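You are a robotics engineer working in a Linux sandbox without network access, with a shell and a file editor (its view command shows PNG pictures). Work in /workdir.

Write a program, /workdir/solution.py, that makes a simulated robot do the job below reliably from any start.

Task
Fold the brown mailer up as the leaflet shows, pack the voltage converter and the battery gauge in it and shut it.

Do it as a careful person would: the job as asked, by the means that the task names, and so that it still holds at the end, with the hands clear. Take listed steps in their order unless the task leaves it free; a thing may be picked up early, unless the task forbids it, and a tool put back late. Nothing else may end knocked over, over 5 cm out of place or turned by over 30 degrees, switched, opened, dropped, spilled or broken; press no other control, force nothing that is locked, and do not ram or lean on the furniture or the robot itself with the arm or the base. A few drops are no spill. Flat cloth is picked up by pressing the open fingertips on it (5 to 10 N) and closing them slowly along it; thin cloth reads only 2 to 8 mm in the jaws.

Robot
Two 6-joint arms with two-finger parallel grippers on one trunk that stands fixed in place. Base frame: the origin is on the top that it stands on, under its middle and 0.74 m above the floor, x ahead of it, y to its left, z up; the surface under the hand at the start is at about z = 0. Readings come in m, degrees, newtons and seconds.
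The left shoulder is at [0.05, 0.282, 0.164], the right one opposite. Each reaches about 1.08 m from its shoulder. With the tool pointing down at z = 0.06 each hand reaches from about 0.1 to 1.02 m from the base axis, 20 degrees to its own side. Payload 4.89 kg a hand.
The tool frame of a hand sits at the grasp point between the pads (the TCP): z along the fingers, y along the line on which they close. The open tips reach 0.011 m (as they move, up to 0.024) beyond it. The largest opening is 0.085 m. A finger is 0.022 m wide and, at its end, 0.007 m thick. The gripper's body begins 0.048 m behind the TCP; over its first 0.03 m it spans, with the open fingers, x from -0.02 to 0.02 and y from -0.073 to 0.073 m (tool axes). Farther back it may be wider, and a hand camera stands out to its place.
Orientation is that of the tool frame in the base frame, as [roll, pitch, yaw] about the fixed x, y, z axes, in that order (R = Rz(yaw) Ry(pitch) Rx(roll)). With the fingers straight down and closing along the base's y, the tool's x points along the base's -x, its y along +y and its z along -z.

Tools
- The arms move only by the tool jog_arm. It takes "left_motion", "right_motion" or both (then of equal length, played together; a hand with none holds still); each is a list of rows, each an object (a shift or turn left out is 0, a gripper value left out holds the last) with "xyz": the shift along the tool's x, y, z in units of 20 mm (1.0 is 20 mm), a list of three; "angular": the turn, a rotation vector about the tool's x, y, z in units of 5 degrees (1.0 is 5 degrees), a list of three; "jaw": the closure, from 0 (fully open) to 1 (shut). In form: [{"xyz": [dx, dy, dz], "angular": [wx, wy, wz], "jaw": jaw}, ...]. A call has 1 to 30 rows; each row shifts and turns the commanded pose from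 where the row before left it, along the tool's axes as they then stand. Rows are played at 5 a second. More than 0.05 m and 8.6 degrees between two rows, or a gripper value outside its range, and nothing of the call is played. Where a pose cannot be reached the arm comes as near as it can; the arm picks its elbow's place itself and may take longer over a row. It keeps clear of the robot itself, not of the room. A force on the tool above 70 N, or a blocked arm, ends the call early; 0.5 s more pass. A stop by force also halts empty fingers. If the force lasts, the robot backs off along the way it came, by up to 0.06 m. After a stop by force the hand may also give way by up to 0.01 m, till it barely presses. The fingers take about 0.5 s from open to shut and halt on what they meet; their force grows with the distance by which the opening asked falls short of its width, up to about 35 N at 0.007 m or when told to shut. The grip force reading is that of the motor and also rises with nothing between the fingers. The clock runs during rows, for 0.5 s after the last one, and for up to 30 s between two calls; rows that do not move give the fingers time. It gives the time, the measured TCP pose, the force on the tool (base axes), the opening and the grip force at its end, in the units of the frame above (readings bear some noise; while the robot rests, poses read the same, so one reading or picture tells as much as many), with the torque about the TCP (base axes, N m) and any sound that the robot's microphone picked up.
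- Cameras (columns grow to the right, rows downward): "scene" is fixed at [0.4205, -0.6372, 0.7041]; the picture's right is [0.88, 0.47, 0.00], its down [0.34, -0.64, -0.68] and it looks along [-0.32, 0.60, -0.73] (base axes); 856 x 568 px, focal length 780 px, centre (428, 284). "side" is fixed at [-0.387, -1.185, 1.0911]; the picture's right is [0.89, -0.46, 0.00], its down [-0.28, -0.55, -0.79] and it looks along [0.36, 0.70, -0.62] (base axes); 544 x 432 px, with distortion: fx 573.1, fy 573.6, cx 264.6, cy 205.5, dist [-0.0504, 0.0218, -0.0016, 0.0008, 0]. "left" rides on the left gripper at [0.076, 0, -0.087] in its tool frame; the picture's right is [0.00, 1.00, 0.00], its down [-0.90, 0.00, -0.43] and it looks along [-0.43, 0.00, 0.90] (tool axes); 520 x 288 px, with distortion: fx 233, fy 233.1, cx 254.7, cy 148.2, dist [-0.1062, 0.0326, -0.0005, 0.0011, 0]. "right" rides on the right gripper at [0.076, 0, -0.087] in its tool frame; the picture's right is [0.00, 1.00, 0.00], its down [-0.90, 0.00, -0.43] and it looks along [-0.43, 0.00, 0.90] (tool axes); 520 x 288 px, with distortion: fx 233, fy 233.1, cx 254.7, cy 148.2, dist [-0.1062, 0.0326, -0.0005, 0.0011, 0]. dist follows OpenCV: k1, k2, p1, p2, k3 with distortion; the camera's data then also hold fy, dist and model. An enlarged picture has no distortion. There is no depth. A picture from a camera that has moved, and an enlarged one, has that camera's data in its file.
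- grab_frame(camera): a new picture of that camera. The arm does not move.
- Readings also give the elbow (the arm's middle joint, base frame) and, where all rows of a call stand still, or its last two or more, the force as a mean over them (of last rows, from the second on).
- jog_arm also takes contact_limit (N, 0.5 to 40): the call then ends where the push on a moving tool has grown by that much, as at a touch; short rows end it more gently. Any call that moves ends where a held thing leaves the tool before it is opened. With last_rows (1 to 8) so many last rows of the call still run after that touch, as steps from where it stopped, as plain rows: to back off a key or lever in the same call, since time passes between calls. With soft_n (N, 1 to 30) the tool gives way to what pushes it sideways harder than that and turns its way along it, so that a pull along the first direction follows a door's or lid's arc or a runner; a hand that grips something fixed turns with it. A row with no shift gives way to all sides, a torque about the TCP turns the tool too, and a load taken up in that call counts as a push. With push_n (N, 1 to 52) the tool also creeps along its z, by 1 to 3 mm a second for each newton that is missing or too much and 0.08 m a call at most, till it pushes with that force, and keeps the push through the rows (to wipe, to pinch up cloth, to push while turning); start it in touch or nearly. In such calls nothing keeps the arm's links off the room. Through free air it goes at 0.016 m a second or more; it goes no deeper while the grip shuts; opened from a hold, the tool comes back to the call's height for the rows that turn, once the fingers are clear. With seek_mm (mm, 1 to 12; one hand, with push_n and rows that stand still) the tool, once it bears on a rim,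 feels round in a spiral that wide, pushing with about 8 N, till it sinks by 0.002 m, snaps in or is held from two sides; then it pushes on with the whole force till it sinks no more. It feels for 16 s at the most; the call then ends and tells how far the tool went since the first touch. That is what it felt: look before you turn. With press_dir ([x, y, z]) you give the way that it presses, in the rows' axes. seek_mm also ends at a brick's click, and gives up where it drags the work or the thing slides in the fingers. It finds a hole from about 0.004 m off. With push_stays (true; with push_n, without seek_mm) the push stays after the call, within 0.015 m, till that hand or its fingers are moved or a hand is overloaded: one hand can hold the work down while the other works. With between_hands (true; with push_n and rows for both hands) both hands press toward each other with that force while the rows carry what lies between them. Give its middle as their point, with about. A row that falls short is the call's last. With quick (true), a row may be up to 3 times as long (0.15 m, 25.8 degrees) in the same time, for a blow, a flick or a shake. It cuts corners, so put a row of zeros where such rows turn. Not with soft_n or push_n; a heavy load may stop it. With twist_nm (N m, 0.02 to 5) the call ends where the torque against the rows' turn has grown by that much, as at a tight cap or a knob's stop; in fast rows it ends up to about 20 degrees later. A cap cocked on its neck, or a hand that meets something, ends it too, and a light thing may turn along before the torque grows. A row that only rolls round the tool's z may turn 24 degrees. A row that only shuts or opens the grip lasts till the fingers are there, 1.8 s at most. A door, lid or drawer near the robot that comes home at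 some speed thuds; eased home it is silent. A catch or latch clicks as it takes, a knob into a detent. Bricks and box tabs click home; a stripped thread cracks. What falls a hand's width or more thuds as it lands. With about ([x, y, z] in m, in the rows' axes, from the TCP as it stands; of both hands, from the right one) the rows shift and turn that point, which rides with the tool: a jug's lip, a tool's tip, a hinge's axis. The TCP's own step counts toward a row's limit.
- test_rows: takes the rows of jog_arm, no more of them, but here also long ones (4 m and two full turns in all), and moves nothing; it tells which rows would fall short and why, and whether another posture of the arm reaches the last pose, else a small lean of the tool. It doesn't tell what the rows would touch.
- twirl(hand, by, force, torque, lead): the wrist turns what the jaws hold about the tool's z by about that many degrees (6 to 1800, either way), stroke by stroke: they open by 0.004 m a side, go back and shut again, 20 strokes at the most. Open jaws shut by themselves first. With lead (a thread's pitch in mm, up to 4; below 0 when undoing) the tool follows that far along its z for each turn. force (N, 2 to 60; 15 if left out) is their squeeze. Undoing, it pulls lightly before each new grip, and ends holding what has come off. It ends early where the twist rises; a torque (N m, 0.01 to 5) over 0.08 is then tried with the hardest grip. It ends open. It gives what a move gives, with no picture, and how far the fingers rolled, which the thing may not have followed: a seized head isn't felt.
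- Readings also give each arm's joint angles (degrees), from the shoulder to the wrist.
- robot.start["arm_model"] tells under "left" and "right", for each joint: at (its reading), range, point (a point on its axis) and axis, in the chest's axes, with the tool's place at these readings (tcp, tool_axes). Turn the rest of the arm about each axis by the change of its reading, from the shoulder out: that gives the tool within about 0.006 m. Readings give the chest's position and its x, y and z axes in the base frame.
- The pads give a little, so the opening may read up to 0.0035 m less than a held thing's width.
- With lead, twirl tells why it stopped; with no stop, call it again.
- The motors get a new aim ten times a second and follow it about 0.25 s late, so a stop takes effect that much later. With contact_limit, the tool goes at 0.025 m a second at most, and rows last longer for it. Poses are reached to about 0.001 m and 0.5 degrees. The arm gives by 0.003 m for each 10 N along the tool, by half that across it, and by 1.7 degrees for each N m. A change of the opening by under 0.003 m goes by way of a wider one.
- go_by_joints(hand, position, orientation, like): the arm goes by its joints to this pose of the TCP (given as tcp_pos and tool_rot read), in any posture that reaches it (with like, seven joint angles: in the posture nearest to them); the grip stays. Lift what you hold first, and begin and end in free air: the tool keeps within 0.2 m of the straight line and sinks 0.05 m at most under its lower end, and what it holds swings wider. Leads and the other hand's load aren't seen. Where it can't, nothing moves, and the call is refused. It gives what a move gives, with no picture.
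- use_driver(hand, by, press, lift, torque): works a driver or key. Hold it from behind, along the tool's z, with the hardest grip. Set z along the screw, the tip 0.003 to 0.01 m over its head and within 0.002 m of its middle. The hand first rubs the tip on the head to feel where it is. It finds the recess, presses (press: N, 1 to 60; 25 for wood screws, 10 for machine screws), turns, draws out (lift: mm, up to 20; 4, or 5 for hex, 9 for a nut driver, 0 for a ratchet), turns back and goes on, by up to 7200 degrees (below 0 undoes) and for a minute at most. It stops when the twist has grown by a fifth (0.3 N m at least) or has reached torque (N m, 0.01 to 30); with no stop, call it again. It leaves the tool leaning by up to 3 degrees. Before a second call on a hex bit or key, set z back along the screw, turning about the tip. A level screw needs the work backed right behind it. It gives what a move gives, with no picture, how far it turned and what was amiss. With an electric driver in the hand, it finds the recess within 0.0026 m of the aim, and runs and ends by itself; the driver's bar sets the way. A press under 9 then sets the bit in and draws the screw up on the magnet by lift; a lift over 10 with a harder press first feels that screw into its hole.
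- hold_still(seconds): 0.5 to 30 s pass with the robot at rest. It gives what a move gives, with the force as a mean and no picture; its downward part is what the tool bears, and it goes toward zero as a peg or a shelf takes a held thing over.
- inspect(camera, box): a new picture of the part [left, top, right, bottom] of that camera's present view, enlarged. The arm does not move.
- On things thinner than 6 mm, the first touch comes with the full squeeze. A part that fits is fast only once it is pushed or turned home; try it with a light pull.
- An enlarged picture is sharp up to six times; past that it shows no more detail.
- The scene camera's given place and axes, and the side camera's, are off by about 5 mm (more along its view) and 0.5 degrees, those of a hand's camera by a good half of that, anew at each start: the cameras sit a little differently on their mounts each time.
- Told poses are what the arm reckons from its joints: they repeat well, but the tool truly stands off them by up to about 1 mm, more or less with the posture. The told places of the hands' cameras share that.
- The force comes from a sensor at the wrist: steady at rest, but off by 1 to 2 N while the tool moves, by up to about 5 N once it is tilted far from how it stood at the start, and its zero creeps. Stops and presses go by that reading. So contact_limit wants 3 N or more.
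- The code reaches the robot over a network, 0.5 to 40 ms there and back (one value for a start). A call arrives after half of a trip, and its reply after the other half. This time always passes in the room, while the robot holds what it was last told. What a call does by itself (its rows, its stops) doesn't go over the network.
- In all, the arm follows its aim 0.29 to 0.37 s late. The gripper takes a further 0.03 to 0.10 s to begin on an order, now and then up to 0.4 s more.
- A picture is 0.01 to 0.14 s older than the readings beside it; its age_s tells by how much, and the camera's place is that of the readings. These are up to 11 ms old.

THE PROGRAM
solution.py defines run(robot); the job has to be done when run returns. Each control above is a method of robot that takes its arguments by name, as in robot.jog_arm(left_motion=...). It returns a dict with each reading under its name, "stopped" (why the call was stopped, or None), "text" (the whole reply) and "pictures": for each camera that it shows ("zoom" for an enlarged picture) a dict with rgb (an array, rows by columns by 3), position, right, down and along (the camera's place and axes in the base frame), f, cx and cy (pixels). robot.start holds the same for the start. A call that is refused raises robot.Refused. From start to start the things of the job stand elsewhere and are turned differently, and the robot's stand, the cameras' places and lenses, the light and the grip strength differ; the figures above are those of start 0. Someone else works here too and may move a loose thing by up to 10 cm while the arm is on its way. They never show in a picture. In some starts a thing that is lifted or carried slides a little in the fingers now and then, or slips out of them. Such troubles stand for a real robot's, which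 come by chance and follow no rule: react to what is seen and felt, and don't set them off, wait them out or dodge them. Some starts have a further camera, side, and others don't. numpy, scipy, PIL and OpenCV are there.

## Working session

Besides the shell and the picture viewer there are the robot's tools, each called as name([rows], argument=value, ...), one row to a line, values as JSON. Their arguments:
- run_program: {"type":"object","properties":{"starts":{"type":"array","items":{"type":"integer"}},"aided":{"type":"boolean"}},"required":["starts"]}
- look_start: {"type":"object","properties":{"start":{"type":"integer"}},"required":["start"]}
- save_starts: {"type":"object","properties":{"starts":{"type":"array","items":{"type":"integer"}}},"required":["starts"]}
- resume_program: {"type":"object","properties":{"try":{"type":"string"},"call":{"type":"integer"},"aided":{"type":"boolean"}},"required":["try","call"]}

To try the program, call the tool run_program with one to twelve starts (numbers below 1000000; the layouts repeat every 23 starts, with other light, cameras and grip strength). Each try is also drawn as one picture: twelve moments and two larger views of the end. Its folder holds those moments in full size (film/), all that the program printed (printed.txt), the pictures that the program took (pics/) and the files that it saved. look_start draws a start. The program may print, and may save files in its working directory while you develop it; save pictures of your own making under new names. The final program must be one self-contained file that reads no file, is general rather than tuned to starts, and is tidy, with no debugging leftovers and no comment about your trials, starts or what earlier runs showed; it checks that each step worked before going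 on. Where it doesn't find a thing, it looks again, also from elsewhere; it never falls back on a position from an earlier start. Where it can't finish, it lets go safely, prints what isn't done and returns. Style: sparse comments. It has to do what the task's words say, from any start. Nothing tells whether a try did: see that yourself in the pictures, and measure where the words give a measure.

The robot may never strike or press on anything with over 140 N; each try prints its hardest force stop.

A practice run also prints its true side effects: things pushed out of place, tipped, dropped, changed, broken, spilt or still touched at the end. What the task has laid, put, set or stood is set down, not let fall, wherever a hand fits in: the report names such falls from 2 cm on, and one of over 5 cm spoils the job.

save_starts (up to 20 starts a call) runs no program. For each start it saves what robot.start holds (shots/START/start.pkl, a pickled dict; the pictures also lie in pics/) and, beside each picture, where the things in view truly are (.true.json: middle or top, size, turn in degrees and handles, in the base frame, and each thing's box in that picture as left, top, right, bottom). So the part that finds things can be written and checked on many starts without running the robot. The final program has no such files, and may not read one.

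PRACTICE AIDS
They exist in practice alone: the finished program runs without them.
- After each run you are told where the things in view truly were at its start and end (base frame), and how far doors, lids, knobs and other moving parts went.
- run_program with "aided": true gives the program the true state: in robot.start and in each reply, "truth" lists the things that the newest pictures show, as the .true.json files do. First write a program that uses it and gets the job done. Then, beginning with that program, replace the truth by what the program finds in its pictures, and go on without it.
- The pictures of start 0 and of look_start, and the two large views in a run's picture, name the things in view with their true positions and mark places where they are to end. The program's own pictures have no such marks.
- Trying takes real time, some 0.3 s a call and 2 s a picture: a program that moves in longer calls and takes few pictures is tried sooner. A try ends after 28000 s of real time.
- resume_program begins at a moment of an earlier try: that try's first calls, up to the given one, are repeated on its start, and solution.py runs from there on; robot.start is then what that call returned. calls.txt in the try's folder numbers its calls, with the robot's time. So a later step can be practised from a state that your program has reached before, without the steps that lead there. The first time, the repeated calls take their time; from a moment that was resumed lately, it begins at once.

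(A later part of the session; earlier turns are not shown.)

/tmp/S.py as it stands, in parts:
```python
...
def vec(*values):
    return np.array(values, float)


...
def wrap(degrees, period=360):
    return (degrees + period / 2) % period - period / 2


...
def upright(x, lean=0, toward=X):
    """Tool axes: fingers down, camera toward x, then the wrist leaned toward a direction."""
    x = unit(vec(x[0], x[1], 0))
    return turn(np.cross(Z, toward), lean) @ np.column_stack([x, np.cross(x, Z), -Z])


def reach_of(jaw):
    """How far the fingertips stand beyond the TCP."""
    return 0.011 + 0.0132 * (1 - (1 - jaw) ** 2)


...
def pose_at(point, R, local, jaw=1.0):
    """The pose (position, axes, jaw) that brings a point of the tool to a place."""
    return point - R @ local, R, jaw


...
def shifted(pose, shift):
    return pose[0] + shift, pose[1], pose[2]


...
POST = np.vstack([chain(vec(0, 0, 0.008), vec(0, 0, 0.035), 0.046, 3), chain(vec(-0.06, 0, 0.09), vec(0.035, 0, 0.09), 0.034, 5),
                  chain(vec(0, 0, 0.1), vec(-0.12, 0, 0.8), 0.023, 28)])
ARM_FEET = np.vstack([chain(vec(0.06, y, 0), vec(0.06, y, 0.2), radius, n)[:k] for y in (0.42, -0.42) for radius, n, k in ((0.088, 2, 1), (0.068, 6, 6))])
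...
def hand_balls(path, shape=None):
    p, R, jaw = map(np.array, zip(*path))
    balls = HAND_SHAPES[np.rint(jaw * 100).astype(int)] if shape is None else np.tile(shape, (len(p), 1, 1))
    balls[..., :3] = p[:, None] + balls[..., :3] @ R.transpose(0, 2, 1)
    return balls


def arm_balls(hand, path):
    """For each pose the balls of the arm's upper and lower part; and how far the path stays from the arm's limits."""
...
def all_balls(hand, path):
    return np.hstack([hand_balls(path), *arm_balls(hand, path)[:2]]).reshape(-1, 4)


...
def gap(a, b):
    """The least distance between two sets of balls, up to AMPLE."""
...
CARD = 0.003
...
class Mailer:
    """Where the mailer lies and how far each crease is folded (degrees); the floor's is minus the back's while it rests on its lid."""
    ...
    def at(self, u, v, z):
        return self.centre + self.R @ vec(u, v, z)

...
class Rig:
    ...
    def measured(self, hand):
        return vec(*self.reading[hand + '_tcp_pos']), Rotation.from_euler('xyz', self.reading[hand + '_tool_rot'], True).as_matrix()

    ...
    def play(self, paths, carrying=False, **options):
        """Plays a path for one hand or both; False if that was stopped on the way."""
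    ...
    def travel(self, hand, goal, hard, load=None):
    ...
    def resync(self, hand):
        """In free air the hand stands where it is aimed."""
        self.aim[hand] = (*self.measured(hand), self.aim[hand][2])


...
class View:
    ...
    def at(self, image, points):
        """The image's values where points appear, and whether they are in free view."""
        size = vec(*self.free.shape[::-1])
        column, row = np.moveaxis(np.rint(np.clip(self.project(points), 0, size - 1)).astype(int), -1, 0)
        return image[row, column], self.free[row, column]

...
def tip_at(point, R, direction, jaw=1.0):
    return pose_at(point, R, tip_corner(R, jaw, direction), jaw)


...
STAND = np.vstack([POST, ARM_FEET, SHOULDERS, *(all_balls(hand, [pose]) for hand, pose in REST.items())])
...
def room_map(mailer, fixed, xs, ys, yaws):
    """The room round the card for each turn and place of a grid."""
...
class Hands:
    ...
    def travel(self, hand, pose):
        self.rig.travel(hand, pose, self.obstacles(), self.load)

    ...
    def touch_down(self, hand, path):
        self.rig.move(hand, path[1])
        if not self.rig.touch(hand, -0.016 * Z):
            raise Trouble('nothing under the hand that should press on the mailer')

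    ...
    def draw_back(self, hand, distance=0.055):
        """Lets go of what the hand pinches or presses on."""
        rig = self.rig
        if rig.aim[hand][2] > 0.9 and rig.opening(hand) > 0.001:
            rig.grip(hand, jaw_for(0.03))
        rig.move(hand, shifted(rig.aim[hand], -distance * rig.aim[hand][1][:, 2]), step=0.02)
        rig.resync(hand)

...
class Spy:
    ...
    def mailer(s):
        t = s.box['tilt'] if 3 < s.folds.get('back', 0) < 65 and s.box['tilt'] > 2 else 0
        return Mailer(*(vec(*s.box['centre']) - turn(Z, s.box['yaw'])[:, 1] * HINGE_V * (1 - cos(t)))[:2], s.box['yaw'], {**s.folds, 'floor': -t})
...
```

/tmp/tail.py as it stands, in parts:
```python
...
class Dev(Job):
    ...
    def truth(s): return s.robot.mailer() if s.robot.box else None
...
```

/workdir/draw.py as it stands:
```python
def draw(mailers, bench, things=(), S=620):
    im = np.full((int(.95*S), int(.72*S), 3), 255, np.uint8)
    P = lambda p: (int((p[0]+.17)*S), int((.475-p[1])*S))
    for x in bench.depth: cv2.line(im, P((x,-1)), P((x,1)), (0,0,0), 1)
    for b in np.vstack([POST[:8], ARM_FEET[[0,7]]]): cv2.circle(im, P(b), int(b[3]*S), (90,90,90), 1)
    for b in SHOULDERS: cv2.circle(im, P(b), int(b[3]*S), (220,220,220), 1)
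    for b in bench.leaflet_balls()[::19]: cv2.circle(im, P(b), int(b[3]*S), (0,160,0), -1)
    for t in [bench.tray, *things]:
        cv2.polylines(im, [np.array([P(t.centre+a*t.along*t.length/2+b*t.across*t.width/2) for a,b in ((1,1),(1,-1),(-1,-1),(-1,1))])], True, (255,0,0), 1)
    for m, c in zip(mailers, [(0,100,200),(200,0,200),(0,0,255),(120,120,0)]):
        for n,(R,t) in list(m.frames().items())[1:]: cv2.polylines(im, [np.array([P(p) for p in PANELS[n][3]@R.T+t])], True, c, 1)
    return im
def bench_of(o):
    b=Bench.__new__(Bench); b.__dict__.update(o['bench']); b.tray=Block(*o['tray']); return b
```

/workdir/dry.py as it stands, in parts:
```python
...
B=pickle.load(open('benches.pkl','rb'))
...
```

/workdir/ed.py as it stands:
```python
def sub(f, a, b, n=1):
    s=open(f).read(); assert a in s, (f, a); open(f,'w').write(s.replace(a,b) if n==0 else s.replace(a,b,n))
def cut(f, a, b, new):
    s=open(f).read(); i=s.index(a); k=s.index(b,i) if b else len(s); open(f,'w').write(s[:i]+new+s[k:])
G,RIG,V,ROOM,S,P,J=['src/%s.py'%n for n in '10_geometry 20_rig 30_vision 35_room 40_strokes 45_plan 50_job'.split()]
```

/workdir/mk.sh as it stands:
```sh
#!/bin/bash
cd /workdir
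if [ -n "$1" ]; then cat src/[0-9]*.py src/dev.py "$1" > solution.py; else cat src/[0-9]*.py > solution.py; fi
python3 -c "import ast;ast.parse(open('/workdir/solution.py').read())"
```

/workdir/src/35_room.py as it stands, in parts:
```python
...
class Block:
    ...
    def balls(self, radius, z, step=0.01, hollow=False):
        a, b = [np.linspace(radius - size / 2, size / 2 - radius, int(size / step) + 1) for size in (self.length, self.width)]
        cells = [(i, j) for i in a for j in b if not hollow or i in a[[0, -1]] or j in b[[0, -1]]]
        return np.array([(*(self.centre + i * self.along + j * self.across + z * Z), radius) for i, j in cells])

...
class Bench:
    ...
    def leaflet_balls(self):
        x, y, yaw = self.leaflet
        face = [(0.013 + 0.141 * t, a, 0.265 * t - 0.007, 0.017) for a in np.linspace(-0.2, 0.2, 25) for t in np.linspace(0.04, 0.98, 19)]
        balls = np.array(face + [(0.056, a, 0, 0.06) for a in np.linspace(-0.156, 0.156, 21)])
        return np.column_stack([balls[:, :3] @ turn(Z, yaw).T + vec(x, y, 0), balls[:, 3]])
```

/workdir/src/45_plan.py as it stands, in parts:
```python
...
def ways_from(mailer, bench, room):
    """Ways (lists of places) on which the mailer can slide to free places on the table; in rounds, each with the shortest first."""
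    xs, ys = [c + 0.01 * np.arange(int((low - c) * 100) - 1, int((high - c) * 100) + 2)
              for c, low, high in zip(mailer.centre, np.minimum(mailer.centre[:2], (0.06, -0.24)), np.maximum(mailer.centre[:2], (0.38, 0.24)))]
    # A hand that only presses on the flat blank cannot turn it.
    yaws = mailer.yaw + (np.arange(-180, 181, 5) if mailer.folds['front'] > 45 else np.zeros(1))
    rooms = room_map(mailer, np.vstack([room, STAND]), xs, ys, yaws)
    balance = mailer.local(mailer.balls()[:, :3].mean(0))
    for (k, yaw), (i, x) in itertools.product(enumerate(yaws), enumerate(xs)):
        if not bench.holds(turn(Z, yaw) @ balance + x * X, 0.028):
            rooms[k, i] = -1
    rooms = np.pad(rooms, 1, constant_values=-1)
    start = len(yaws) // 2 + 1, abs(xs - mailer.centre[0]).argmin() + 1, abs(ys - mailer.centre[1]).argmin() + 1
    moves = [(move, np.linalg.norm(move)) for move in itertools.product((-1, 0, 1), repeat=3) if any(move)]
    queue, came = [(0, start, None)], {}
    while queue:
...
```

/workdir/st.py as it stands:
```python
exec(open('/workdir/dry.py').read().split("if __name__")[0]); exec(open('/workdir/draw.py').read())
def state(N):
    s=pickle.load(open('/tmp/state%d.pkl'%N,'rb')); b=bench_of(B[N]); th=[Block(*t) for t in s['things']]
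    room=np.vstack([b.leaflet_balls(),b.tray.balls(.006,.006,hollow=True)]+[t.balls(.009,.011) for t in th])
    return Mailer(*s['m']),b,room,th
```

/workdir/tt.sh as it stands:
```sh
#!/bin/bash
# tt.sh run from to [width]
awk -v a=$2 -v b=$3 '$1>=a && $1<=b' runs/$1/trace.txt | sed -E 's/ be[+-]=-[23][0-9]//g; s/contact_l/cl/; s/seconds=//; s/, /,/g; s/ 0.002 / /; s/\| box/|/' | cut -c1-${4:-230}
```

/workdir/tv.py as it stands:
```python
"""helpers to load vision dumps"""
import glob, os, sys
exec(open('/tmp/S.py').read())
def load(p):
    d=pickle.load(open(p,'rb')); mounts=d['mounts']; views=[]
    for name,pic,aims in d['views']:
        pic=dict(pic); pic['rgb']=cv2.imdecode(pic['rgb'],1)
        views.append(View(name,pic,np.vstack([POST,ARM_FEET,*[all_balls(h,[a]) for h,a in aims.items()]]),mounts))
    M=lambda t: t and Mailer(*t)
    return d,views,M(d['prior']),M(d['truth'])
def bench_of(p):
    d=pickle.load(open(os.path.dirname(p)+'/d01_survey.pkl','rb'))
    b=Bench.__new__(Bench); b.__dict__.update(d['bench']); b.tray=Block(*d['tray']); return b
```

View /workdir/v.png

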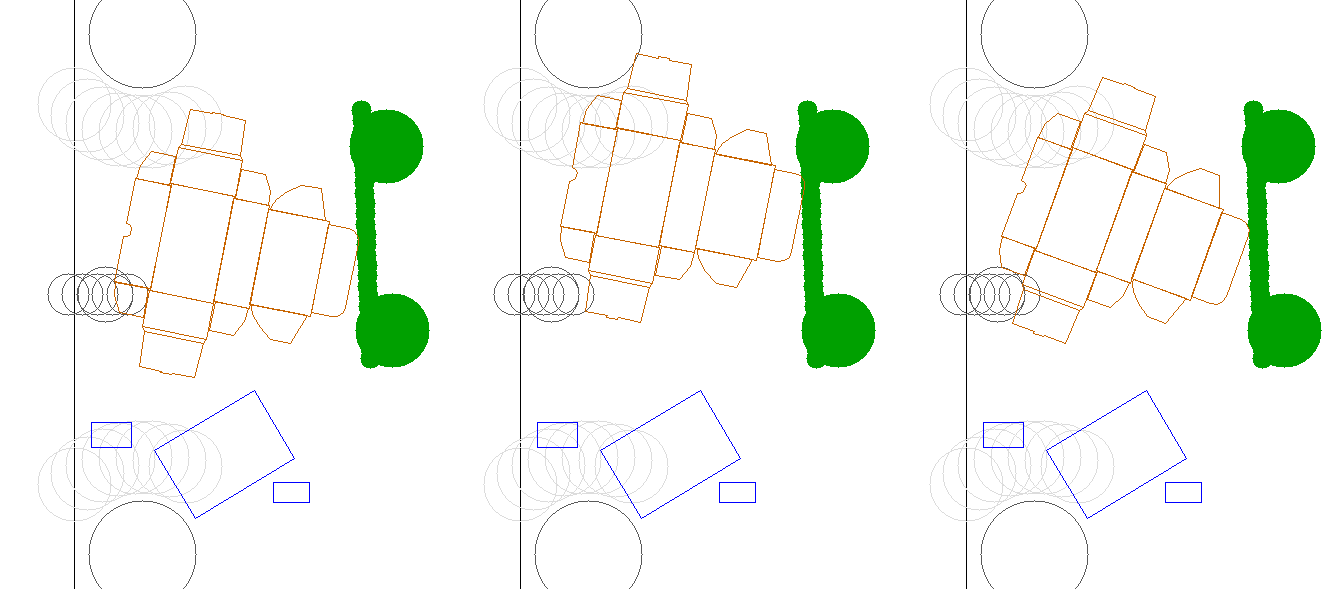

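```bash
cd /workdir; ls runs/060_start39 runs/060_start39/film; sed -n 40,48p runs/060_start39/calls.txt | cut -c1-260; grep -h "push_n=18" runs/*/trace.txt | cut -c1-150 | tail -20; cat /tmp/dry_a.txt /tmp/dry_b.txt
```

```text
runs/060_start39:
calls.txt
d01_survey.pkl
d02_thing.pkl
d03_confirm.pkl
d04_locate.pkl
d05_locate.pkl
d06_locate.pkl
d07_locate.pkl
d08_locate.pkl
d09_locate.pkl
film
film.png
log.txt
pics
printed.txt
solution.py
trace.txt

runs/060_start39/film:
00_0s.png
01_21s.png
02_32s.png
03_52s.png
04_86s.png
05_99s.png
06_123s.png
07_146s.png
08_182s.png
09_218s.png
10_252s.png
11_289s.png
40 116.1 s jog_arm
41 116.1 s grab_frame
42 117.9 s jog_arm
43 119.6 s jog_arm
44 123.3 s jog_arm
45 124.6 s jog_arm
46 129.1 s jog_arm
47 129.1 s grab_frame
48 133.9 s jog_arm
73 202 j R=8 push_n=18  | r [10.9, -6.4, 28.0] o0.0 F[-7.0, 3.2, 15.3] | box 0.144 -0.182 0.002 110.0 0 front=20
88 244 j R=8 push_n=18 STOP | r [2.6, 1.8, 28.6] o0.0 F[-1.1, -1.5, 2.5] | box 0.145 -0.181 0.002 110.0 0 front=20
82 210 j R=7 push_n=18  | r [-0.2, 0.9, 27.9] o0.0 F[0.3, 7.0, 18.2] | box 0.111 -0.146 0.002 98.0 0 front=20
44 123 j L=15 push_n=18  | l [-30.3, -14.3, 27.6] o0.0 F[6.8, 1.1, 17.8] | box 0.14 0.136 0.002 -110.0 0 
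15 (18,-7,110) | clpl [l (28,30)] | prwa L019 | fowa L-20 | crwa ->l(28,-2,130) L+15 | fowa ->l(28,1,205) L-12 | roen ->l(28,1,235) L-18 ->l(29,5,290) R+18 | papa L04 [l (30,2)] L06 [l (28,7)] | bewi R+16 ->l(28,1,280) L-16 | befl L-14 | shli R+7 R+15 cpu 90 t 1031
```

```bash
cd /workdir; python3 - <<'E'
import cv2,numpy as np
a=[cv2.imread('runs/060_start39/film/%s.png'%n) for n in ('00_0s','06_123s','11_289s')]
print(a[0].shape)
cv2.imwrite('v.png',np.hstack([a[0],a[2]]))
E
grep -c . runs/060_start39/printed.txt; cat runs/060_start39/printed.txt | cut -c1-300 | head; grep -l "push_n=18" runs/*/trace.txt; grep -h "slide" runs/055_start6/log.txt | head -3
```

```text
(400, 640, 3)
1
FAIL RuntimeError('the hands find no room to work')
runs/060_start31/trace.txt
runs/060_start34/trace.txt
runs/060_start39/trace.txt
[96] t=266   slide left [0.1334 0.1149] -78.95944046499005
[140] t=389   slide right [0.1762 0.0852] -59.304180416465044
[212] t=705   slide right [0.1957 0.0816] -43.003048100871126
```

View /workdir/v.png

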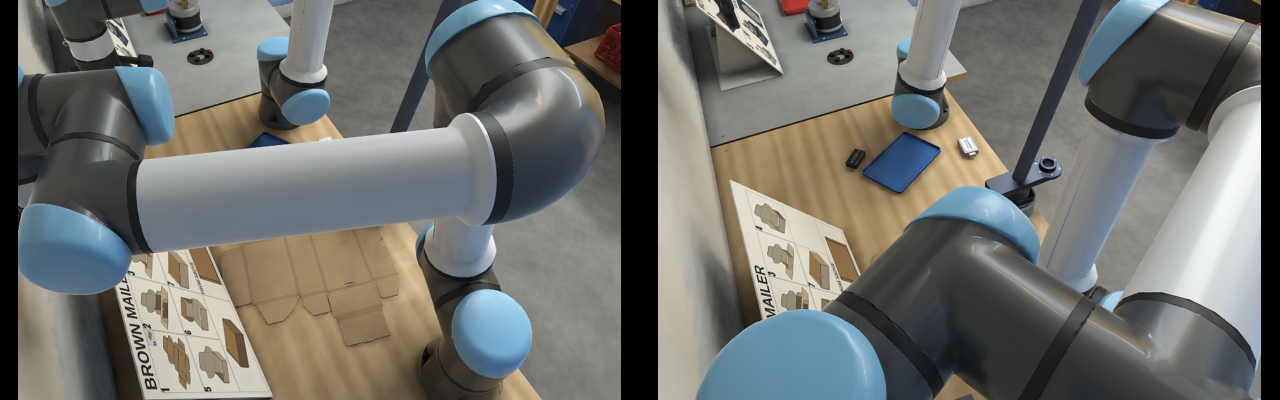

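```bash
cd /workdir; cat > /tmp/q.py <<'E'
exec(open('/workdir/tv.py').read())
d,v,p,t=load('runs/060_start39/d01_survey.pkl'); d2,v2,p2,t2=load('runs/060_start39/d04_locate.pkl')
ims=[x.rgb for x in (v[1],v[6],v[7],v2[0],v2[1],v[2])]
ims=[cv2.resize(i,None,fx=1.3,fy=1.3) for i in ims]
cv2.imwrite('v.png',np.vstack([np.hstack(ims[:2]),np.hstack(ims[2:4]),np.hstack(ims[4:])])[...,::-1])
E
python3 /tmp/q.py
```

```text
(no output)
```

View /workdir/v.png

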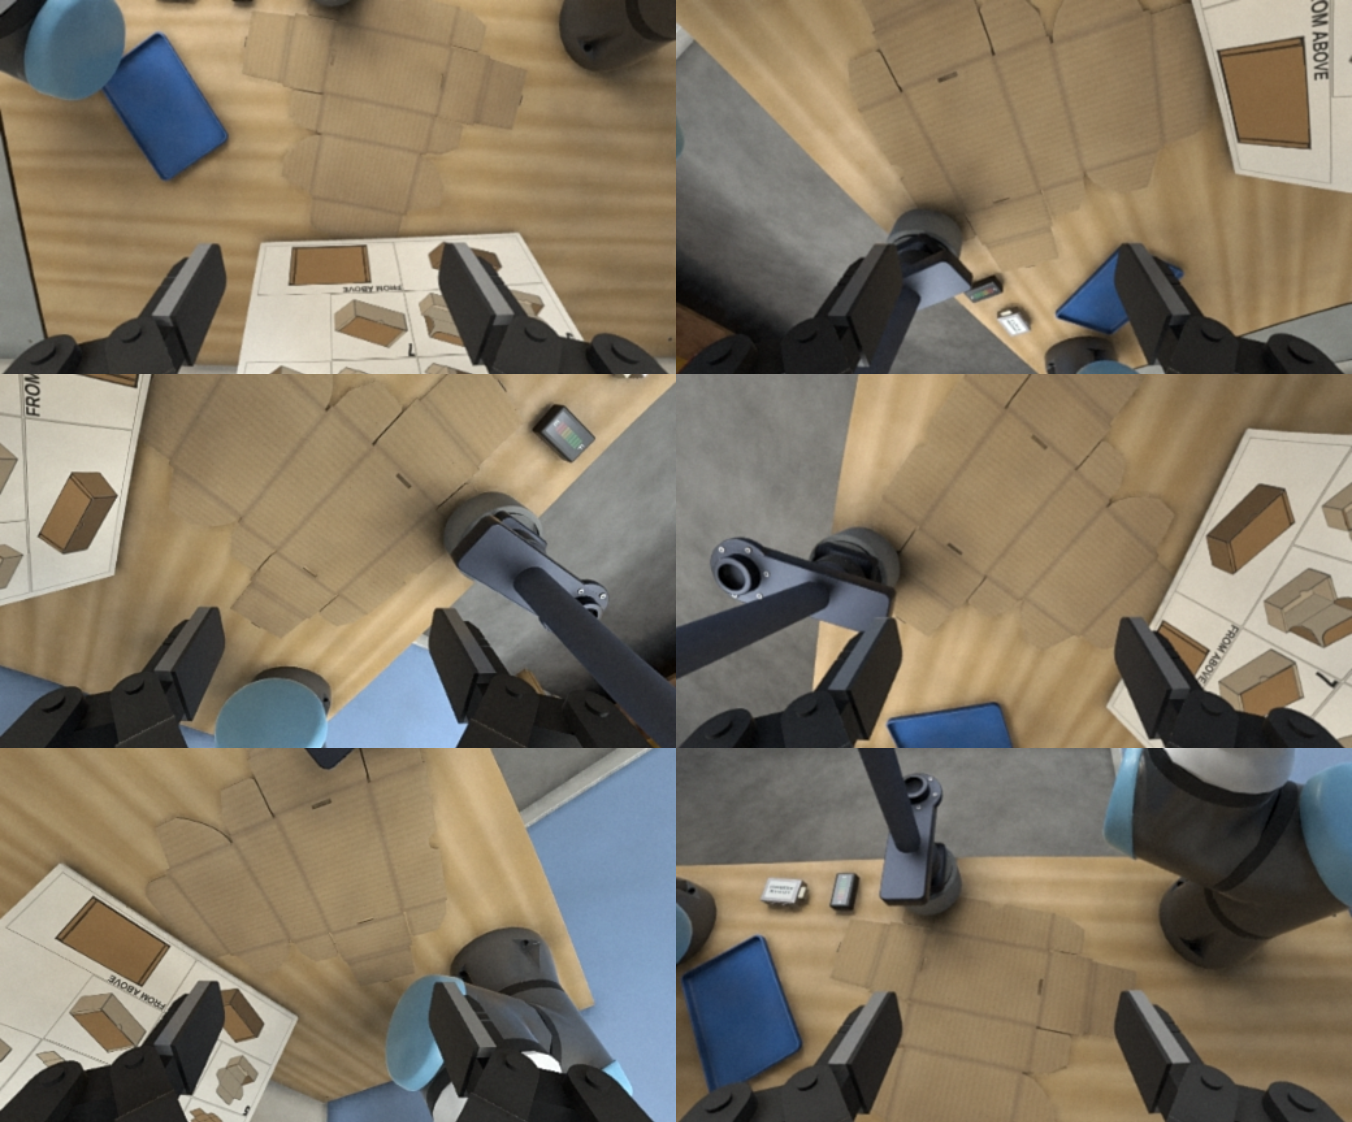

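```bash
cd /workdir; cat /tmp/dry_a.txt /tmp/dry_b.txt; cat > /tmp/q.py <<'E'
exec(open('/workdir/st.py').read())
for n in range(23):
    m=Mailer(*B[n]['m']); b=bench_of(B[n]); bl=m.balls()
    print(n,'post %.0f'%(1000*gap(bl,POST)),'feet %.0f'%(1000*gap(bl,ARM_FEET)),'leaflet %.0f'%(1000*gap(bl,b.leaflet_balls())), end=' | ')
E
python3 /tmp/q.py; sed -n 110,150p src/35_room.py
```

```text
15 (18,-7,110) | clpl [l (28,30)] | prwa L019 | fowa L-20 | crwa ->l(28,-2,130) L+15 | fowa ->l(28,1,205) L-12 | roen ->l(28,1,235) L-18 ->l(29,5,290) R+18 | papa L04 [l (30,2)] L06 [l (28,7)] | bewi R+16 ->l(28,1,280) L-16 | befl L-14 | shli R+7 R+15 cpu 90 t 1031
0 post 30 feet -4 leaflet 3 | 1 post 17 feet 26 leaflet 18 | 2 post -37 feet 30 leaflet -4 | 3 post -40 feet 30 leaflet 30 | 4 post -40 feet 19 leaflet 30 | 5 post 20 feet -37 leaflet 9 | 6 post 6 feet 16 leaflet -5 | 7 post -21 feet 30 leaflet 30 | 8 post -18 feet -24 leaflet -44 | 9 post -39 feet 30 leaflet 16 | 10 post -40 feet 30 leaflet 30 | 11 post -19 feet -24 leaflet -24 | 12 post 5 feet 8 leaflet 22 | 13 post -39 feet -30 leaflet 30 | 14 post -23 feet 30 leaflet 30 | 15 post -37 feet 30 leaflet 30 | 16 post -31 feet 30 leaflet -11 | 17 post -21 feet -11 leaflet -33 | 18 post -24 feet 30 leaflet -7 | 19 post -10 feet 22 leaflet 30 | 20 post -38 feet 30 leaflet 25 | 21 post -37 feet -9 leaflet -15 | 22 post -39 feet 28 leaflet 5 |         blue = cv2.morphologyEx(cv2.morphologyEx(blue.astype(np.uint8), cv2.MORPH_OPEN, disc(3)), cv2.MORPH_CLOSE, disc(25))
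        trays = [block for block, _ in blocks_in(blue, xs, ys) if block.width > 0.06]
        return max(trays, key=lambda block: block.width * block.length, default=None)

    def thing_votes(self, views, mailer, xs, ys):
        """From above: 1 where something neutral lies, 0 where not, and little where that cannot be told."""
        votes = np.nan_to_num(mosaic(views, [self.neutral(view) for view in views], xs, ys, [0.004, THING_HEIGHT], mailer), nan=0.25)
        barred = (plane(xs, ys, 0)[..., :2] - self.leaflet[:2]) @ turn(Z, self.leaflet[2])[:2, 0] > -0.01
        barred[(xs < self.depth[0] + 0.005) | (xs > self.depth[1] - 0.005)] = True
        for x, y, _, radius in (POST[0], *ARM_FEET):
            barred |= np.hypot(xs[:, None] - x, ys - y) < radius + 0.004
        return np.where(barred, 0.25, votes).astype('f4')

    def find_things(self, views, mailer, sizes, centre=(0.15, 0), reach=(0.3, 0.42), step=0.002):
        """For each size the likeliest block within reach of a point, with how well it stands out (up to 1)."""
        xs, ys = [np.arange(c - r, c + r, step) for c, r in zip(centre, reach)]
        votes, yaws = self.thing_votes(views, mailer, xs, ys), np.arange(0, 180, 3)
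        cells, maps = plane(*[step * np.arange(-int(0.05 / step), int(0.05 / step) + 1)] * 2, 0), {}
        for size in sizes:
            scores = []
            for yaw in yaws:
                beyond = (abs(cells @ turn(Z, yaw)[:, :2]) - vec(*size) / 2).max(2)
                inside = np.clip(0.5 - beyond / step, 0, 1)
                ring = np.clip(0.5 - (beyond - 0.009) / step, 0, 1) - inside
                scores.append(cv2.filter2D(votes, -1, inside / inside.sum() - ring / ring.sum(), borderType=cv2.BORDER_REPLICATE))
            maps[size] = np.max(scores, 0), yaws[np.argmax(scores, 0)]
        choices = []
        for order in itertools.permutations(sizes):
            found, taken = [], np.zeros(votes.shape, bool)
            for size in order:
                i, j = np.unravel_index(np.where(taken, -1, maps[size][0]).argmax(), votes.shape)
                found.append((maps[size][0][i, j], Block((xs[i], ys[j]), maps[size][1][i, j], *size)))
                taken |= found[-1][1].covers(plane(xs, ys, 0), 0.014)
            choices.append(found)
        return max(choices, key=lambda found: sum(score for score, _ in found))

    def leaflet_balls(self):
        x, y, yaw = self.leaflet
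        face = [(0.013 + 0.141 * t, a, 0.265 * t - 0.007, 0.017) for a in np.linspace(-0.2, 0.2, 25) for t in np.linspace(0.04, 0.98, 19)]
        balls = np.array(face + [(0.056, a, 0, 0.06) for a in np.linspace(-0.156, 0.156, 21)])
        return np.column_stack([balls[:, :3] @ turn(Z, yaw).T + vec(x, y, 0), balls[:, 3]])
```

```bash
cd /workdir; ./tt.sh 060_start23 139 152 200; cat > /tmp/q.py <<'E'
exec(open('/workdir/st.py').read())
def P(p,r,j=1): return vec(*p),Rotation.from_euler('xyz',r,True).as_matrix(),j
for L in (P([0.1614, 0.1661, 0.1206],[-137.8, 0.0, 125.8]),P([0.1105, 0.1294, 0.0841],[-173.1, 0.2, 126.0])):
    R=P([0.2779, 0.1232, 0.0274],[159.9, 18.8, -57.5])
    up,lo,sl=arm_balls('left',[L]); own=hand_balls([L])
    def g(a,b):
        a=a.reshape(-1,4);b=b.reshape(-1,4);d=cdist(a[:,:3],b[:,:3])-a[:,3:]-b[:,3]; i,j=np.unravel_index(d.argmin(),d.shape); return '%.0f (%d,%d)'%(d.min()*1000,i,j), b[j].round(3)
    print('elbow',up[0,-1],'own-up',g(own,up),'wrist-up',g(lo[:,11:],up),'right',g(up,all_balls('right',[R])),'post',g(up,POST))
E
python3 /tmp/q.py; grep -h "leant" runs/0[56]*/log.txt | cut -c1-100 | sort | uniq -c | head -20; grep -c leant runs/0[56]*/log.txt | grep -v ":0"; cat /tmp/dry_a.txt /tmp/dry_b.txt
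```

```text
139 378 j R=1  | 0.163 0.124 -54.0 0 front=78
140 386 j L=23  | l [-34.4,-73.7,101.3] o29.5 F[0.5,0.4,0.0] | 0.163 0.124 -54.0 0 front=78
142 390 j L=10 cl=12  | l [-35.6,-62.1,48.4] o29.5 F[0.2,0.4,0.4] | 0.163 0.124 -54.0 0 front=78
143 391 j L=2  | l [-35.6,-62.0,48.3] o2.9 F[-0.3,-0.0,0.6] | 0.163 0.124 -54.0 0 front=77
144 398 j R=27  | l [-35.6,-62.0,48.4] o2.9 F[-0.0,0.1,0.4] | r [67.1,91.4,60.1] o0.0 F[0.6,-0.4,-0.3] | 0.163 0.124 -54.0 0 front=77
145 398 j R=1  | l [-35.6,-62.1,48.3] o2.9 F[-0.1,0.1,0.2] | r [68.1,91.8,37.3] o0.0 F[-0.4,-0.1,-0.5] | 0.163 0.124 -54.0 0 front=77
146 400 j R=8 cl=4.0 STOP | l [-35.6,-62.0,48.4] o2.9 F[0.5,0.0,0.2] | r [68.3,91.9,28.7] o0.0 F[-0.3,-0.2,1.6] | 0.163 0.124 -54.0 0 front=77
147 402 j R=6 push_n=25 push_stay=True  | l [-35.6,-62.0,48.4] o2.9 F[2.1,0.3,0.0] | r [68.2,92.2,27.3] o0.0 F[0.8,-7.5,26.2] | 0.163 0.124 -54.0 0 front=77
148 408 j L=23  | l [-34.5,23.3,120.6] o2.9 F[0.5,-5.4,-3.3] | r [68.7,92.3,27.4] o0.0 F[-0.1,-5.9,24.7] | 0.18 0.137 0.043 -54.0 54 back=53 t-=-3 o+=2 front=78 fe-=3
149 410 h 2  | l [-34.4,23.4,120.7] o2.9 F[1.3,-5.5,-4.2] | r [68.8,92.4,27.4] o0.0 F[0.0,-5.9,25.2] | 0.18 0.137 0.043 -54.0 54 back=53 t-=-3 o+=2 front=78 fe-=3
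150 414 j L=15  | l [-35.4,-39.8,84.1] o2.9 F[-1.0,0.7,-0.1] | r [68.1,92.1,27.3] o0.0 F[0.6,-5.4,24.2] | 0.166 0.126 0.019 -54.0 20 back=20 o+=3 front=77
151 415 j L=2  | l [-35.4,-39.7,84.1] o30.1 F[-0.9,-0.1,0.1] | r [68.2,92.2,27.3] o0.0 F[0.7,-4.8,24.1] | 0.166 0.126 0.019 -54.0 20 back=20 o+=3 front=77
152 416 j L=3  | l [-35.8,-33.2,138.7] o30.1 F[-0.6,-0.8,-0.5] | r [68.2,92.2,27.3] o0.0 F[0.5,-5.2,24.1] | 0.166 0.126 0.019 -54.0 20 back=20 o+=3 front=77
elbow [-0.1152  0.418   0.5517  0.057 ] own-up ('41 (20,5)', array([0.044, 0.263, 0.164, 0.06 ])) wrist-up ('126 (5,8)', array([0.003, 0.287, 0.261, 0.052])) right ('206 (5,18)', array([0.302, 0.147, 0.125, 0.02 ])) post ('179 (5,7)', array([0.035, 0.   , 0.09 , 0.034]))
elbow [-0.0714  0.5299  0.5534  0.057 ] own-up ('82 (20,5)', array([-0.055,  0.311,  0.164,  0.06 ])) wrist-up ('89 (5,8)', array([-0.07 ,  0.356,  0.261,  0.052])) right ('280 (1,18)', array([0.302, 0.147, 0.125, 0.02 ])) post ('226 (5,3)', array([-0.06 ,  0.   ,  0.09 ,  0.034]))
      1    [148] ['the left upper arm leant on something, up to 8 N']
      1    [150] ['the left upper arm leant on something, up to 6 N']
      1    [420] ['the left forearm leant on something, up to 23 N']
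      1    [421] ['the left forearm leant on something, up to 20 N']
      1    [422] ['the left forearm leant on something, up to 8 N']
      1    [47] ['the left forearm leant on something, up to 54 N', 'hardest press of base, trunk or arm so 
      1    [481] ['the right forearm leant on something, up to 35 N', 'hardest press of base, trunk or arm s
      1    [485] ['the right forearm leant on something, up to 17 N', 'hardest press of base, trunk or arm s
runs/051_start3/log.txt:2
runs/051_start6/log.txt:1
runs/055_start13/log.txt:3
runs/060_start23/log.txt:2
15 (18,-7,110) | clpl [l (28,30)] | prwa L019 | fowa L-20 | crwa ->l(28,-2,130) L+15 | fowa ->l(28,1,205) L-12 | roen ->l(28,1,235) L-18 ->l(29,5,290) R+18 | papa L04 [l (30,2)] L06 [l (28,7)] | bewi R+16 ->l(28,1,280) L-16 | befl L-14 | shli R+7 R+15 cpu 90 t 1031
```

```bash
cd /workdir; cat > /tmp/q.py <<'E'
from ed import *
sub(P,"""    rooms = room_map(mailer, np.vstack([room, STAND]), xs, ys, yaws)
""","""    rooms, stand = [room_map(mailer, fixed, xs, ys, yaws) for fixed in (room, STAND)]
    # Quite flat, it fits under the feet of the stand.
    rooms = np.minimum(rooms, np.maximum(stand, 0.008) if mailer.folds['front'] < 12 else stand)
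""")
E
PYTHONPATH=. python3 /tmp/q.py; sleep 120; cat /tmp/dry_a.txt /tmp/dry_b.txt; ps aux | grep python | head
```

```text
15 (18,-7,110) | clpl [l (28,30)] | prwa L019 | fowa L-20 | crwa ->l(28,-2,130) L+15 | fowa ->l(28,1,205) L-12 | roen ->l(28,1,235) L-18 ->l(29,5,290) R+18 | papa L04 [l (30,2)] L06 [l (28,7)] | bewi R+16 ->l(28,1,280) L-16 | befl L-14 | shli R+7 R+15 cpu 90 t 1031
17 (14,-14,92) | clpl [l (26,30)] | prwa L019 | fowa R-20 | crwa ->l(29,-9,92) R-20 | fowa ->l(23,-8,192) L-13 | roen ->l(26,-18,97) L+18 ->l(27,10,112) R-11 | papa L06 [l (26,12)] L06 [l (28,7)] | bewi R-16 ->l(25,1,137) L+14 | befl ->l(26,1,122) L+14 | shli L+8 L+15 cpu 130 t 1117
19 (16,-11,118) | clpl [l (24,28)] | prwa L019 | fowa R-16 | crwa ->l(23,-2,213) L-20 | fowa L-20 | roen ->l(22,-4,223) L-6 ->r(24,1,308) R+18 | papa [l (20,24)] L07 [l (22,3)] L02 [l (26,-1)] | bewi R+16 ->r(26,-2,273) L-16 | befl L-14 | shli R+7 R+15 cpu 100 t 1021
0 (15,13,-64) | clpl [l (30,-34)] | prwa L09 | fowa L-10 | crwa ->l(13,10,-59) L-11 | fowa ->r(20,4,-29) R+16 | roen ->r(24,3,-69) R+6 ->l(30,14,71) R-18 | papa R06 [r (29,12)] R06 [r (30,17)] | bewi R-16 L+11 | befl ->l(20,12,81) R-14 | shli ->l(24,10,81) R-8 L+15 cpu 130 t 1099
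agent    12087  0.0  0.0   4320  2652 ?        S    11:16   0:00 grep python
```

```bash
cd /workdir; grep -n -E "^ *\[(6[5-9]|7[0-9]|8[0-9]|9[0-9]|10[0-9])\]" runs/060_start31/log.txt | cut -c1-220; ./tt.sh 060_start31 69 92 200; sed -n 1,400p runs/060_start34/log.txt | grep -B1 -A2 "slide" | head -8 | cut -c1-200; ./tt.sh 060_start34 79 84 200
```

```text
6:[68] t=182   seen err -0.4 -1.3 0.4  moved -1 -2 0 agree 0.33 | true  | est 
7:[68] t=182 folding the front wall
8:[68] t=182   slide right [ 0.1514 -0.169 ] 109.42554313725383
9:[82] t=226   seen err 0.2 -1.2 0.5  moved 10 -11 -1 agree 0.27 | true  | est 
10:[82] t=226   slide right [ 0.1551 -0.1614] 110.5494428451682
11:   [88] stop: row 7 (right hand): the force on the tool passed its limit at 70
12:[105] t=292   seen err -0.2 -1.3 0.6  moved 15 -16 1 agree 0.33 | true  | est 
13:[105] t=292   plan right -1 room 3 [111, 6] cpu 17
69 196 j R=29  | r [2.2,3.9,59.0] o0.0 F[-0.5,-0.0,0.4] | 0.14 -0.189 109.0 0 front=20
71 198 j R=1  | r [2.2,3.9,36.1] o0.0 F[-0.7,-0.2,0.5] | 0.14 -0.189 109.0 0 front=20
72 199 j R=8 cl=4.0 STOP | r [2.0,4.0,28.6] o0.0 F[-0.3,-0.1,1.1] | 0.14 -0.189 109.0 0 front=20
73 202 j R=8 push_n=18  | r [10.9,-6.4,28.0] o0.0 F[-7.0,3.2,15.3] | 0.144 -0.182 110.0 0 front=20
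74 203 j R=3  | r [8.1,-16.9,77.8] o0.0 F[-0.4,-0.1,-0.5] | 0.144 -0.182 110.0 0 front=20
75 209 j L=26  | l [94.6,0.6,267.0] o85.1 F[0.8,-0.3,0.0] | r [8.2,-17.0,77.7] o0.0 F[0.0,-0.2,-0.3] | 0.144 -0.182 110.0 0 front=20
77 215 j L=26  | r [8.2,-17.0,77.7] o0.0 F[-0.2,-0.2,0.2] | 0.144 -0.182 110.0 0 front=20
78 216 j L=1  | r [8.2,-17.0,77.7] o0.0 F[-0.1,-0.2,-0.2] | 0.144 -0.182 110.0 0 front=20
79 218 j R=10  | r [-5.1,-74.0,267.0] o84.7 F[-0.2,-0.0,0.0] | 0.144 -0.182 110.0 0 front=20
81 225 j R=30  | 0.144 -0.182 110.0 0 front=20
82 226 j R=1  | 0.144 -0.182 110.0 0 front=20
83 238 j R=29  | r [0.5,6.0,58.2] o0.0 F[-0.2,-0.5,0.4] | 0.144 -0.182 110.0 0 front=20
84 238 j R=1  | r [2.4,4.6,59.1] o0.0 F[-0.9,-0.4,0.1] | 0.144 -0.182 110.0 0 front=20
86 240 j R=1  | r [2.5,4.1,35.2] o0.0 F[-1.0,0.2,0.5] | 0.144 -0.182 110.0 0 front=20
87 242 j R=8 cl=4.0 STOP | r [2.1,3.9,28.6] o0.0 F[-0.9,0.3,1.2] | 0.144 -0.182 110.0 0 front=20
88 244 j R=8 push_n=18 STOP | r [2.6,1.8,28.6] o0.0 F[-1.1,-1.5,2.5] | 0.145 -0.181 110.0 0 front=20
89 245 j R=3  | r [-1.7,-7.4,81.8] o0.0 F[-0.2,0.1,0.0] | 0.145 -0.181 110.0 0 front=20
90 250 j L=25  | l [88.2,-36.9,267.1] o85.1 F[1.3,-0.8,0.7] | r [-1.4,-7.4,82.3] o0.0 F[0.1,-0.0,0.1] | 0.145 -0.181 110.0 0 front=20
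92 256 j L=25  | r [-1.3,-7.5,82.3] o0.0 F[-0.1,-0.3,-0.1] | 0.145 -0.181 110.0 0 front=20
[76] t=195 folding the front wall
[76] t=195   slide right [ 0.1169 -0.146 ] 98.41223454556558
[91] t=235   seen err 0.7 -0.6 0.2  moved -1 -6 0 agree 0.28 | true  | est 
[91] t=235   plan right -1 room 12 [48, 6] cpu 5
--
[114] t=318 creasing the back wall
[114] t=318   slide left [ 0.231  -0.1656] -1.717879889408394
[133] t=377   seen err 1.2 0.8 -0.5  moved 2 1 -2 agree 0.32 | true  | est 
80 207 j R=1  | r [1.7,6.1,36.0] o0.0 F[0.1,-0.6,1.0] | 0.107 -0.147 99.0 0 front=20
81 208 j R=8 cl=4.0 STOP | r [1.9,6.3,28.3] o0.0 F[0.2,-0.4,2.3] | 0.107 -0.147 99.0 0 front=20
82 210 j R=7 push_n=18  | r [-0.2,0.9,27.9] o0.0 F[0.3,7.0,18.2] | 0.111 -0.146 98.0 0 front=20
83 212 j R=3  | r [-2.2,-11.2,77.0] o0.0 F[0.1,-1.0,0.1] | 0.111 -0.146 98.0 0 front=20
84 218 j L=25  | l [82.6,7.2,267.5] o84.8 F[-1.2,-0.3,-0.4] | r [-2.0,-11.3,77.0] o0.0 F[0.0,-1.1,-0.3] | 0.111 -0.146 98.0 0 front=20
```

```bash
cd /workdir; cat > b1.py <<'E'
def body(job):
    rig = job.rig; hand = 'left'; sign = 1
    for jaw, lean, force, ctl, x in ((1, 12, 6, 1, X), (1, 0, 6, 1, X), (1, 0, 18, 1, X), (0, 0, 10, 1, X), (0, 0, 4, 1, X), (0, 0, 8, 0, X), (1, 0, 8, 0, X), (0.5, 0, 8, 0, X), (0, 0, 20, 0, X), (0, 0, 8, 0, -Y)):
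        job.robot.grab_frame(camera=hand) if job.robot.box is None else 0
        m = job.mailer = job.truth()
        R = upright(x, lean, X); path = [tip_at(m.at(0, .03, CARD + z), R, -Z, jaw) if lean else pose_at(m.at(0, .03, CARD + z), R, vec(0, 0, reach_of(jaw)), jaw) for z in (.03, .007, 0)]
        job.travel(hand, path[0]); job.touch_down(hand, path); a = rig.aim[hand]; m = job.truth()
        level = [shifted(a, sign * .04 * Y * t) for t in np.linspace(0, 1, 9)]
        if ctl: rig.play({hand: level[:1] * 5 + level[1:]}, carrying=True, push_n=force, press_dir=(R.T @ -Z).tolist())
        else:
            f = rig.force(hand)[2]; d = -(force - f) * .0003 * Z
            rig.play({hand: [shifted(p, d) for p in level[:1] * 2 + level[1:]]}, carrying=True)
        t = job.truth()
        print(jaw, lean, force, ctl, 'moved', ((t.centre - m.centre)[:2] * 1000).round(), 'yaw', wrap(t.yaw - m.yaw), 'hand', ((rig.measured(hand)[0] - a[0]) * 1000).round(1), 'F', rig.force(hand).round(1), rig.reading['stopped'])
        rig.resync(hand); job.draw_back(hand, .03); sign = -sign if (t.centre[1] - .082) * sign > .015 else sign
E
python3 mkres.py 060_start39 1 b1.py
```

```text
(no output)
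```

resume_program(try="060_start39", call=39, aided=true)

```text
start 39: the program ran to its end; ended at 203 s after 52 calls; force stops 1, the hardest at 70 N; side effects: none; picture: runs/064_start39/film.png
truly, at the start (base frame, m): brown mailer middle [0.14, 0.082, 0.002], turned -101.0 degrees; voltage converter middle [0.01, -0.227, 0.008], turned 84.0 degrees; brown mailer inside top [0.144, 0.082, 0.003], turned -101.0 degrees; battery gauge middle [0.011, -0.129, 0.009], turned 178.0 degrees; mailer leaflet middle [0.496, 0.098, 0.134], turned -88.0 degrees; blue parts tray middle [0.191, -0.259, 0.006], turned -59.0 degrees; brown mailer tuck flap middle [0.372, 0.036, 0.002], turned to -0.1 degrees (shut 90.0, open 0.0); brown mailer right lid wing middle [0.278, -0.046, 0.002], turned to -0.0 degrees (shut 90.0, open 0.0); brown mailer left lid wing middle [0.317, 0.148, 0.002], turned to 0.0 degrees (shut 90.0, open 0.0); brown mailer lid middle [0.297, 0.051, 0.002], turned to 0.0 degrees (shut 90.0, open 0.0)
truly, at the end (base frame, m): brown mailer middle [0.145, 0.099, 0.002], turned -105.0 degrees; voltage converter middle [0.01, -0.227, 0.008], turned 84.0 degrees; brown mailer inside top [0.149, 0.098, 0.003], turned -105.0 degrees; battery gauge middle [0.301, -0.32, 0.009], turned 45.0 degrees; brown mailer back wall middle [0.224, 0.079, 0.002], turned to -0.0 degrees (shut 90.0, open 0.0); brown mailer left outer wall middle [0.175, 0.214, 0.002], turned to 0.0 degrees (shut 90.0, open 0.0); brown mailer left back ear middle [0.249, 0.183, 0.002], turned to 0.3 degrees (shut 90.0, open 0.0); brown mailer front wall middle [0.067, 0.12, 0.002], turned to 0.1 degrees (shut 90.0, open 0.0); brown mailer right back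 ear middle [0.195, -0.025, 0.002], turned to 0.1 degrees (shut 90.0, open 0.0); brown mailer lid middle [0.3, 0.059, 0.002], turned to 0.0 degrees (shut 90.0, open 0.0); brown mailer right outer wall middle [0.115, -0.015, 0.002], turned to 0.1 degrees (shut 90.0, open 0.0); brown mailer left wall top middle [0.183, 0.245, 0.002], turned to 0.0 degrees (shut 90.0, open 0.0); brown mailer left front ear middle [0.095, 0.223, 0.002], turned to 0.2 degrees (shut 90.0, open 0.0); brown mailer left lid wing middle [0.325, 0.154, 0.002], turned to 0.1 degrees (shut 90.0, open 0.0); brown mailer right front ear middle [0.041, 0.015, 0.002], turned to 0.0 degrees (shut 90.0, open 0.0); brown mailer left inner wall middle [0.191, 0.276, 0.002], turned to -0.0 degrees (shut 90.0, open 0.0)
truly, parts that move: brown mailer tuck flap turns from 90 (shut) to 0 (open) degrees: -0.1 at the start, -0.1 to -0.1 on the way, -0.1 at the end; brown mailer right lid wing turns from 90 (shut) to 0 (open) degrees: -0 at the start, -0 to -0 on the way, 0 at the end; brown mailer left lid wing turns from 90 (shut) to 0 (open) degrees: 0 at the start, 0 to 0.1 on the way, 0.1 at the end; brown mailer lid turns from 90 (shut) to 0 (open) degrees: 0 at the start, 0 to 0 on the way, 0 at the end; brown mailer left back ear turns from 90 (shut) to 0 (open) degrees: 0 at the start, 0 to 0.3 on the way, 0.3 at the end; brown mailer left wall top turns from 90 (shut) to 0 (open) degrees: 0 at the start, 0 to 0 on the way, 0 at the end; brown mailer left outer wall turns from 90 (shut) to 0 (open) degrees: 0 at the start, 0 to 0.1 on the way, 0 at the end; brown mailer left inner wall turns from 90 (shut) to 0 (open) degrees: 0 at the start, 0 to 0 on the way, -0 at the end
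DONE
```

```bash
cd /workdir; cat runs/064_start39/log.txt | cut -c1-200
```

```text
1 12 6 1 moved [ 1. 21.] yaw -4.0 hand [ 0.8 38.7 -0.2] F [ 1.  -4.7  6.2] None
1 0 6 1 moved [ 0. -4.] yaw 0.0 hand [  0.2 -39.2  -0.2] F [0.9 2.8 3.5] None
   [14] stop: row 8 (left hand): the force on the tool passed its limit at 70 
1 0 18 1 moved [ 0. -1.] yaw 1.0 hand [ 0.4 -2.2 -0.3] F [0.  0.9 2.2] stopped in row 8 (left hand): the force on the tool passed its limit at 70 N (the readings are from after the stop); the commande
0 0 10 1 moved [ 1. -7.] yaw 1.0 hand [  0.2 -39.2  -0.7] F [-1.3  5.  11.5] None
0 0 4 1 moved [ 0. -8.] yaw 1.0 hand [  0.  -39.8   0. ] F [-0.3  1.9  3.9] None
0 0 8 0 moved [ 0. -4.] yaw 1.0 hand [ -0.4 -39.6  -0.4] F [0.9 4.2 8.2] None
1 0 8 0 moved [  1. -10.] yaw 2.0 hand [ -0.6 -39.8  -0.2] F [-0.2  3.8  7.9] None
0.5 0 8 0 moved [  1. -17.] yaw 3.0 hand [ -0.2 -39.6  -0.5] F [1.  4.  7.2] None
0 0 20 0 moved [ 1. 22.] yaw -3.0 hand [ 0.8 37.1 -1. ] F [-1.8 -5.7 11.6] None
0 0 8 0 moved [ 0. 25.] yaw -6.0 hand [ 0.4 39.5 -0.1] F [ 1.1 -3.6  5.5] None
[52] t=203 DONE 
```

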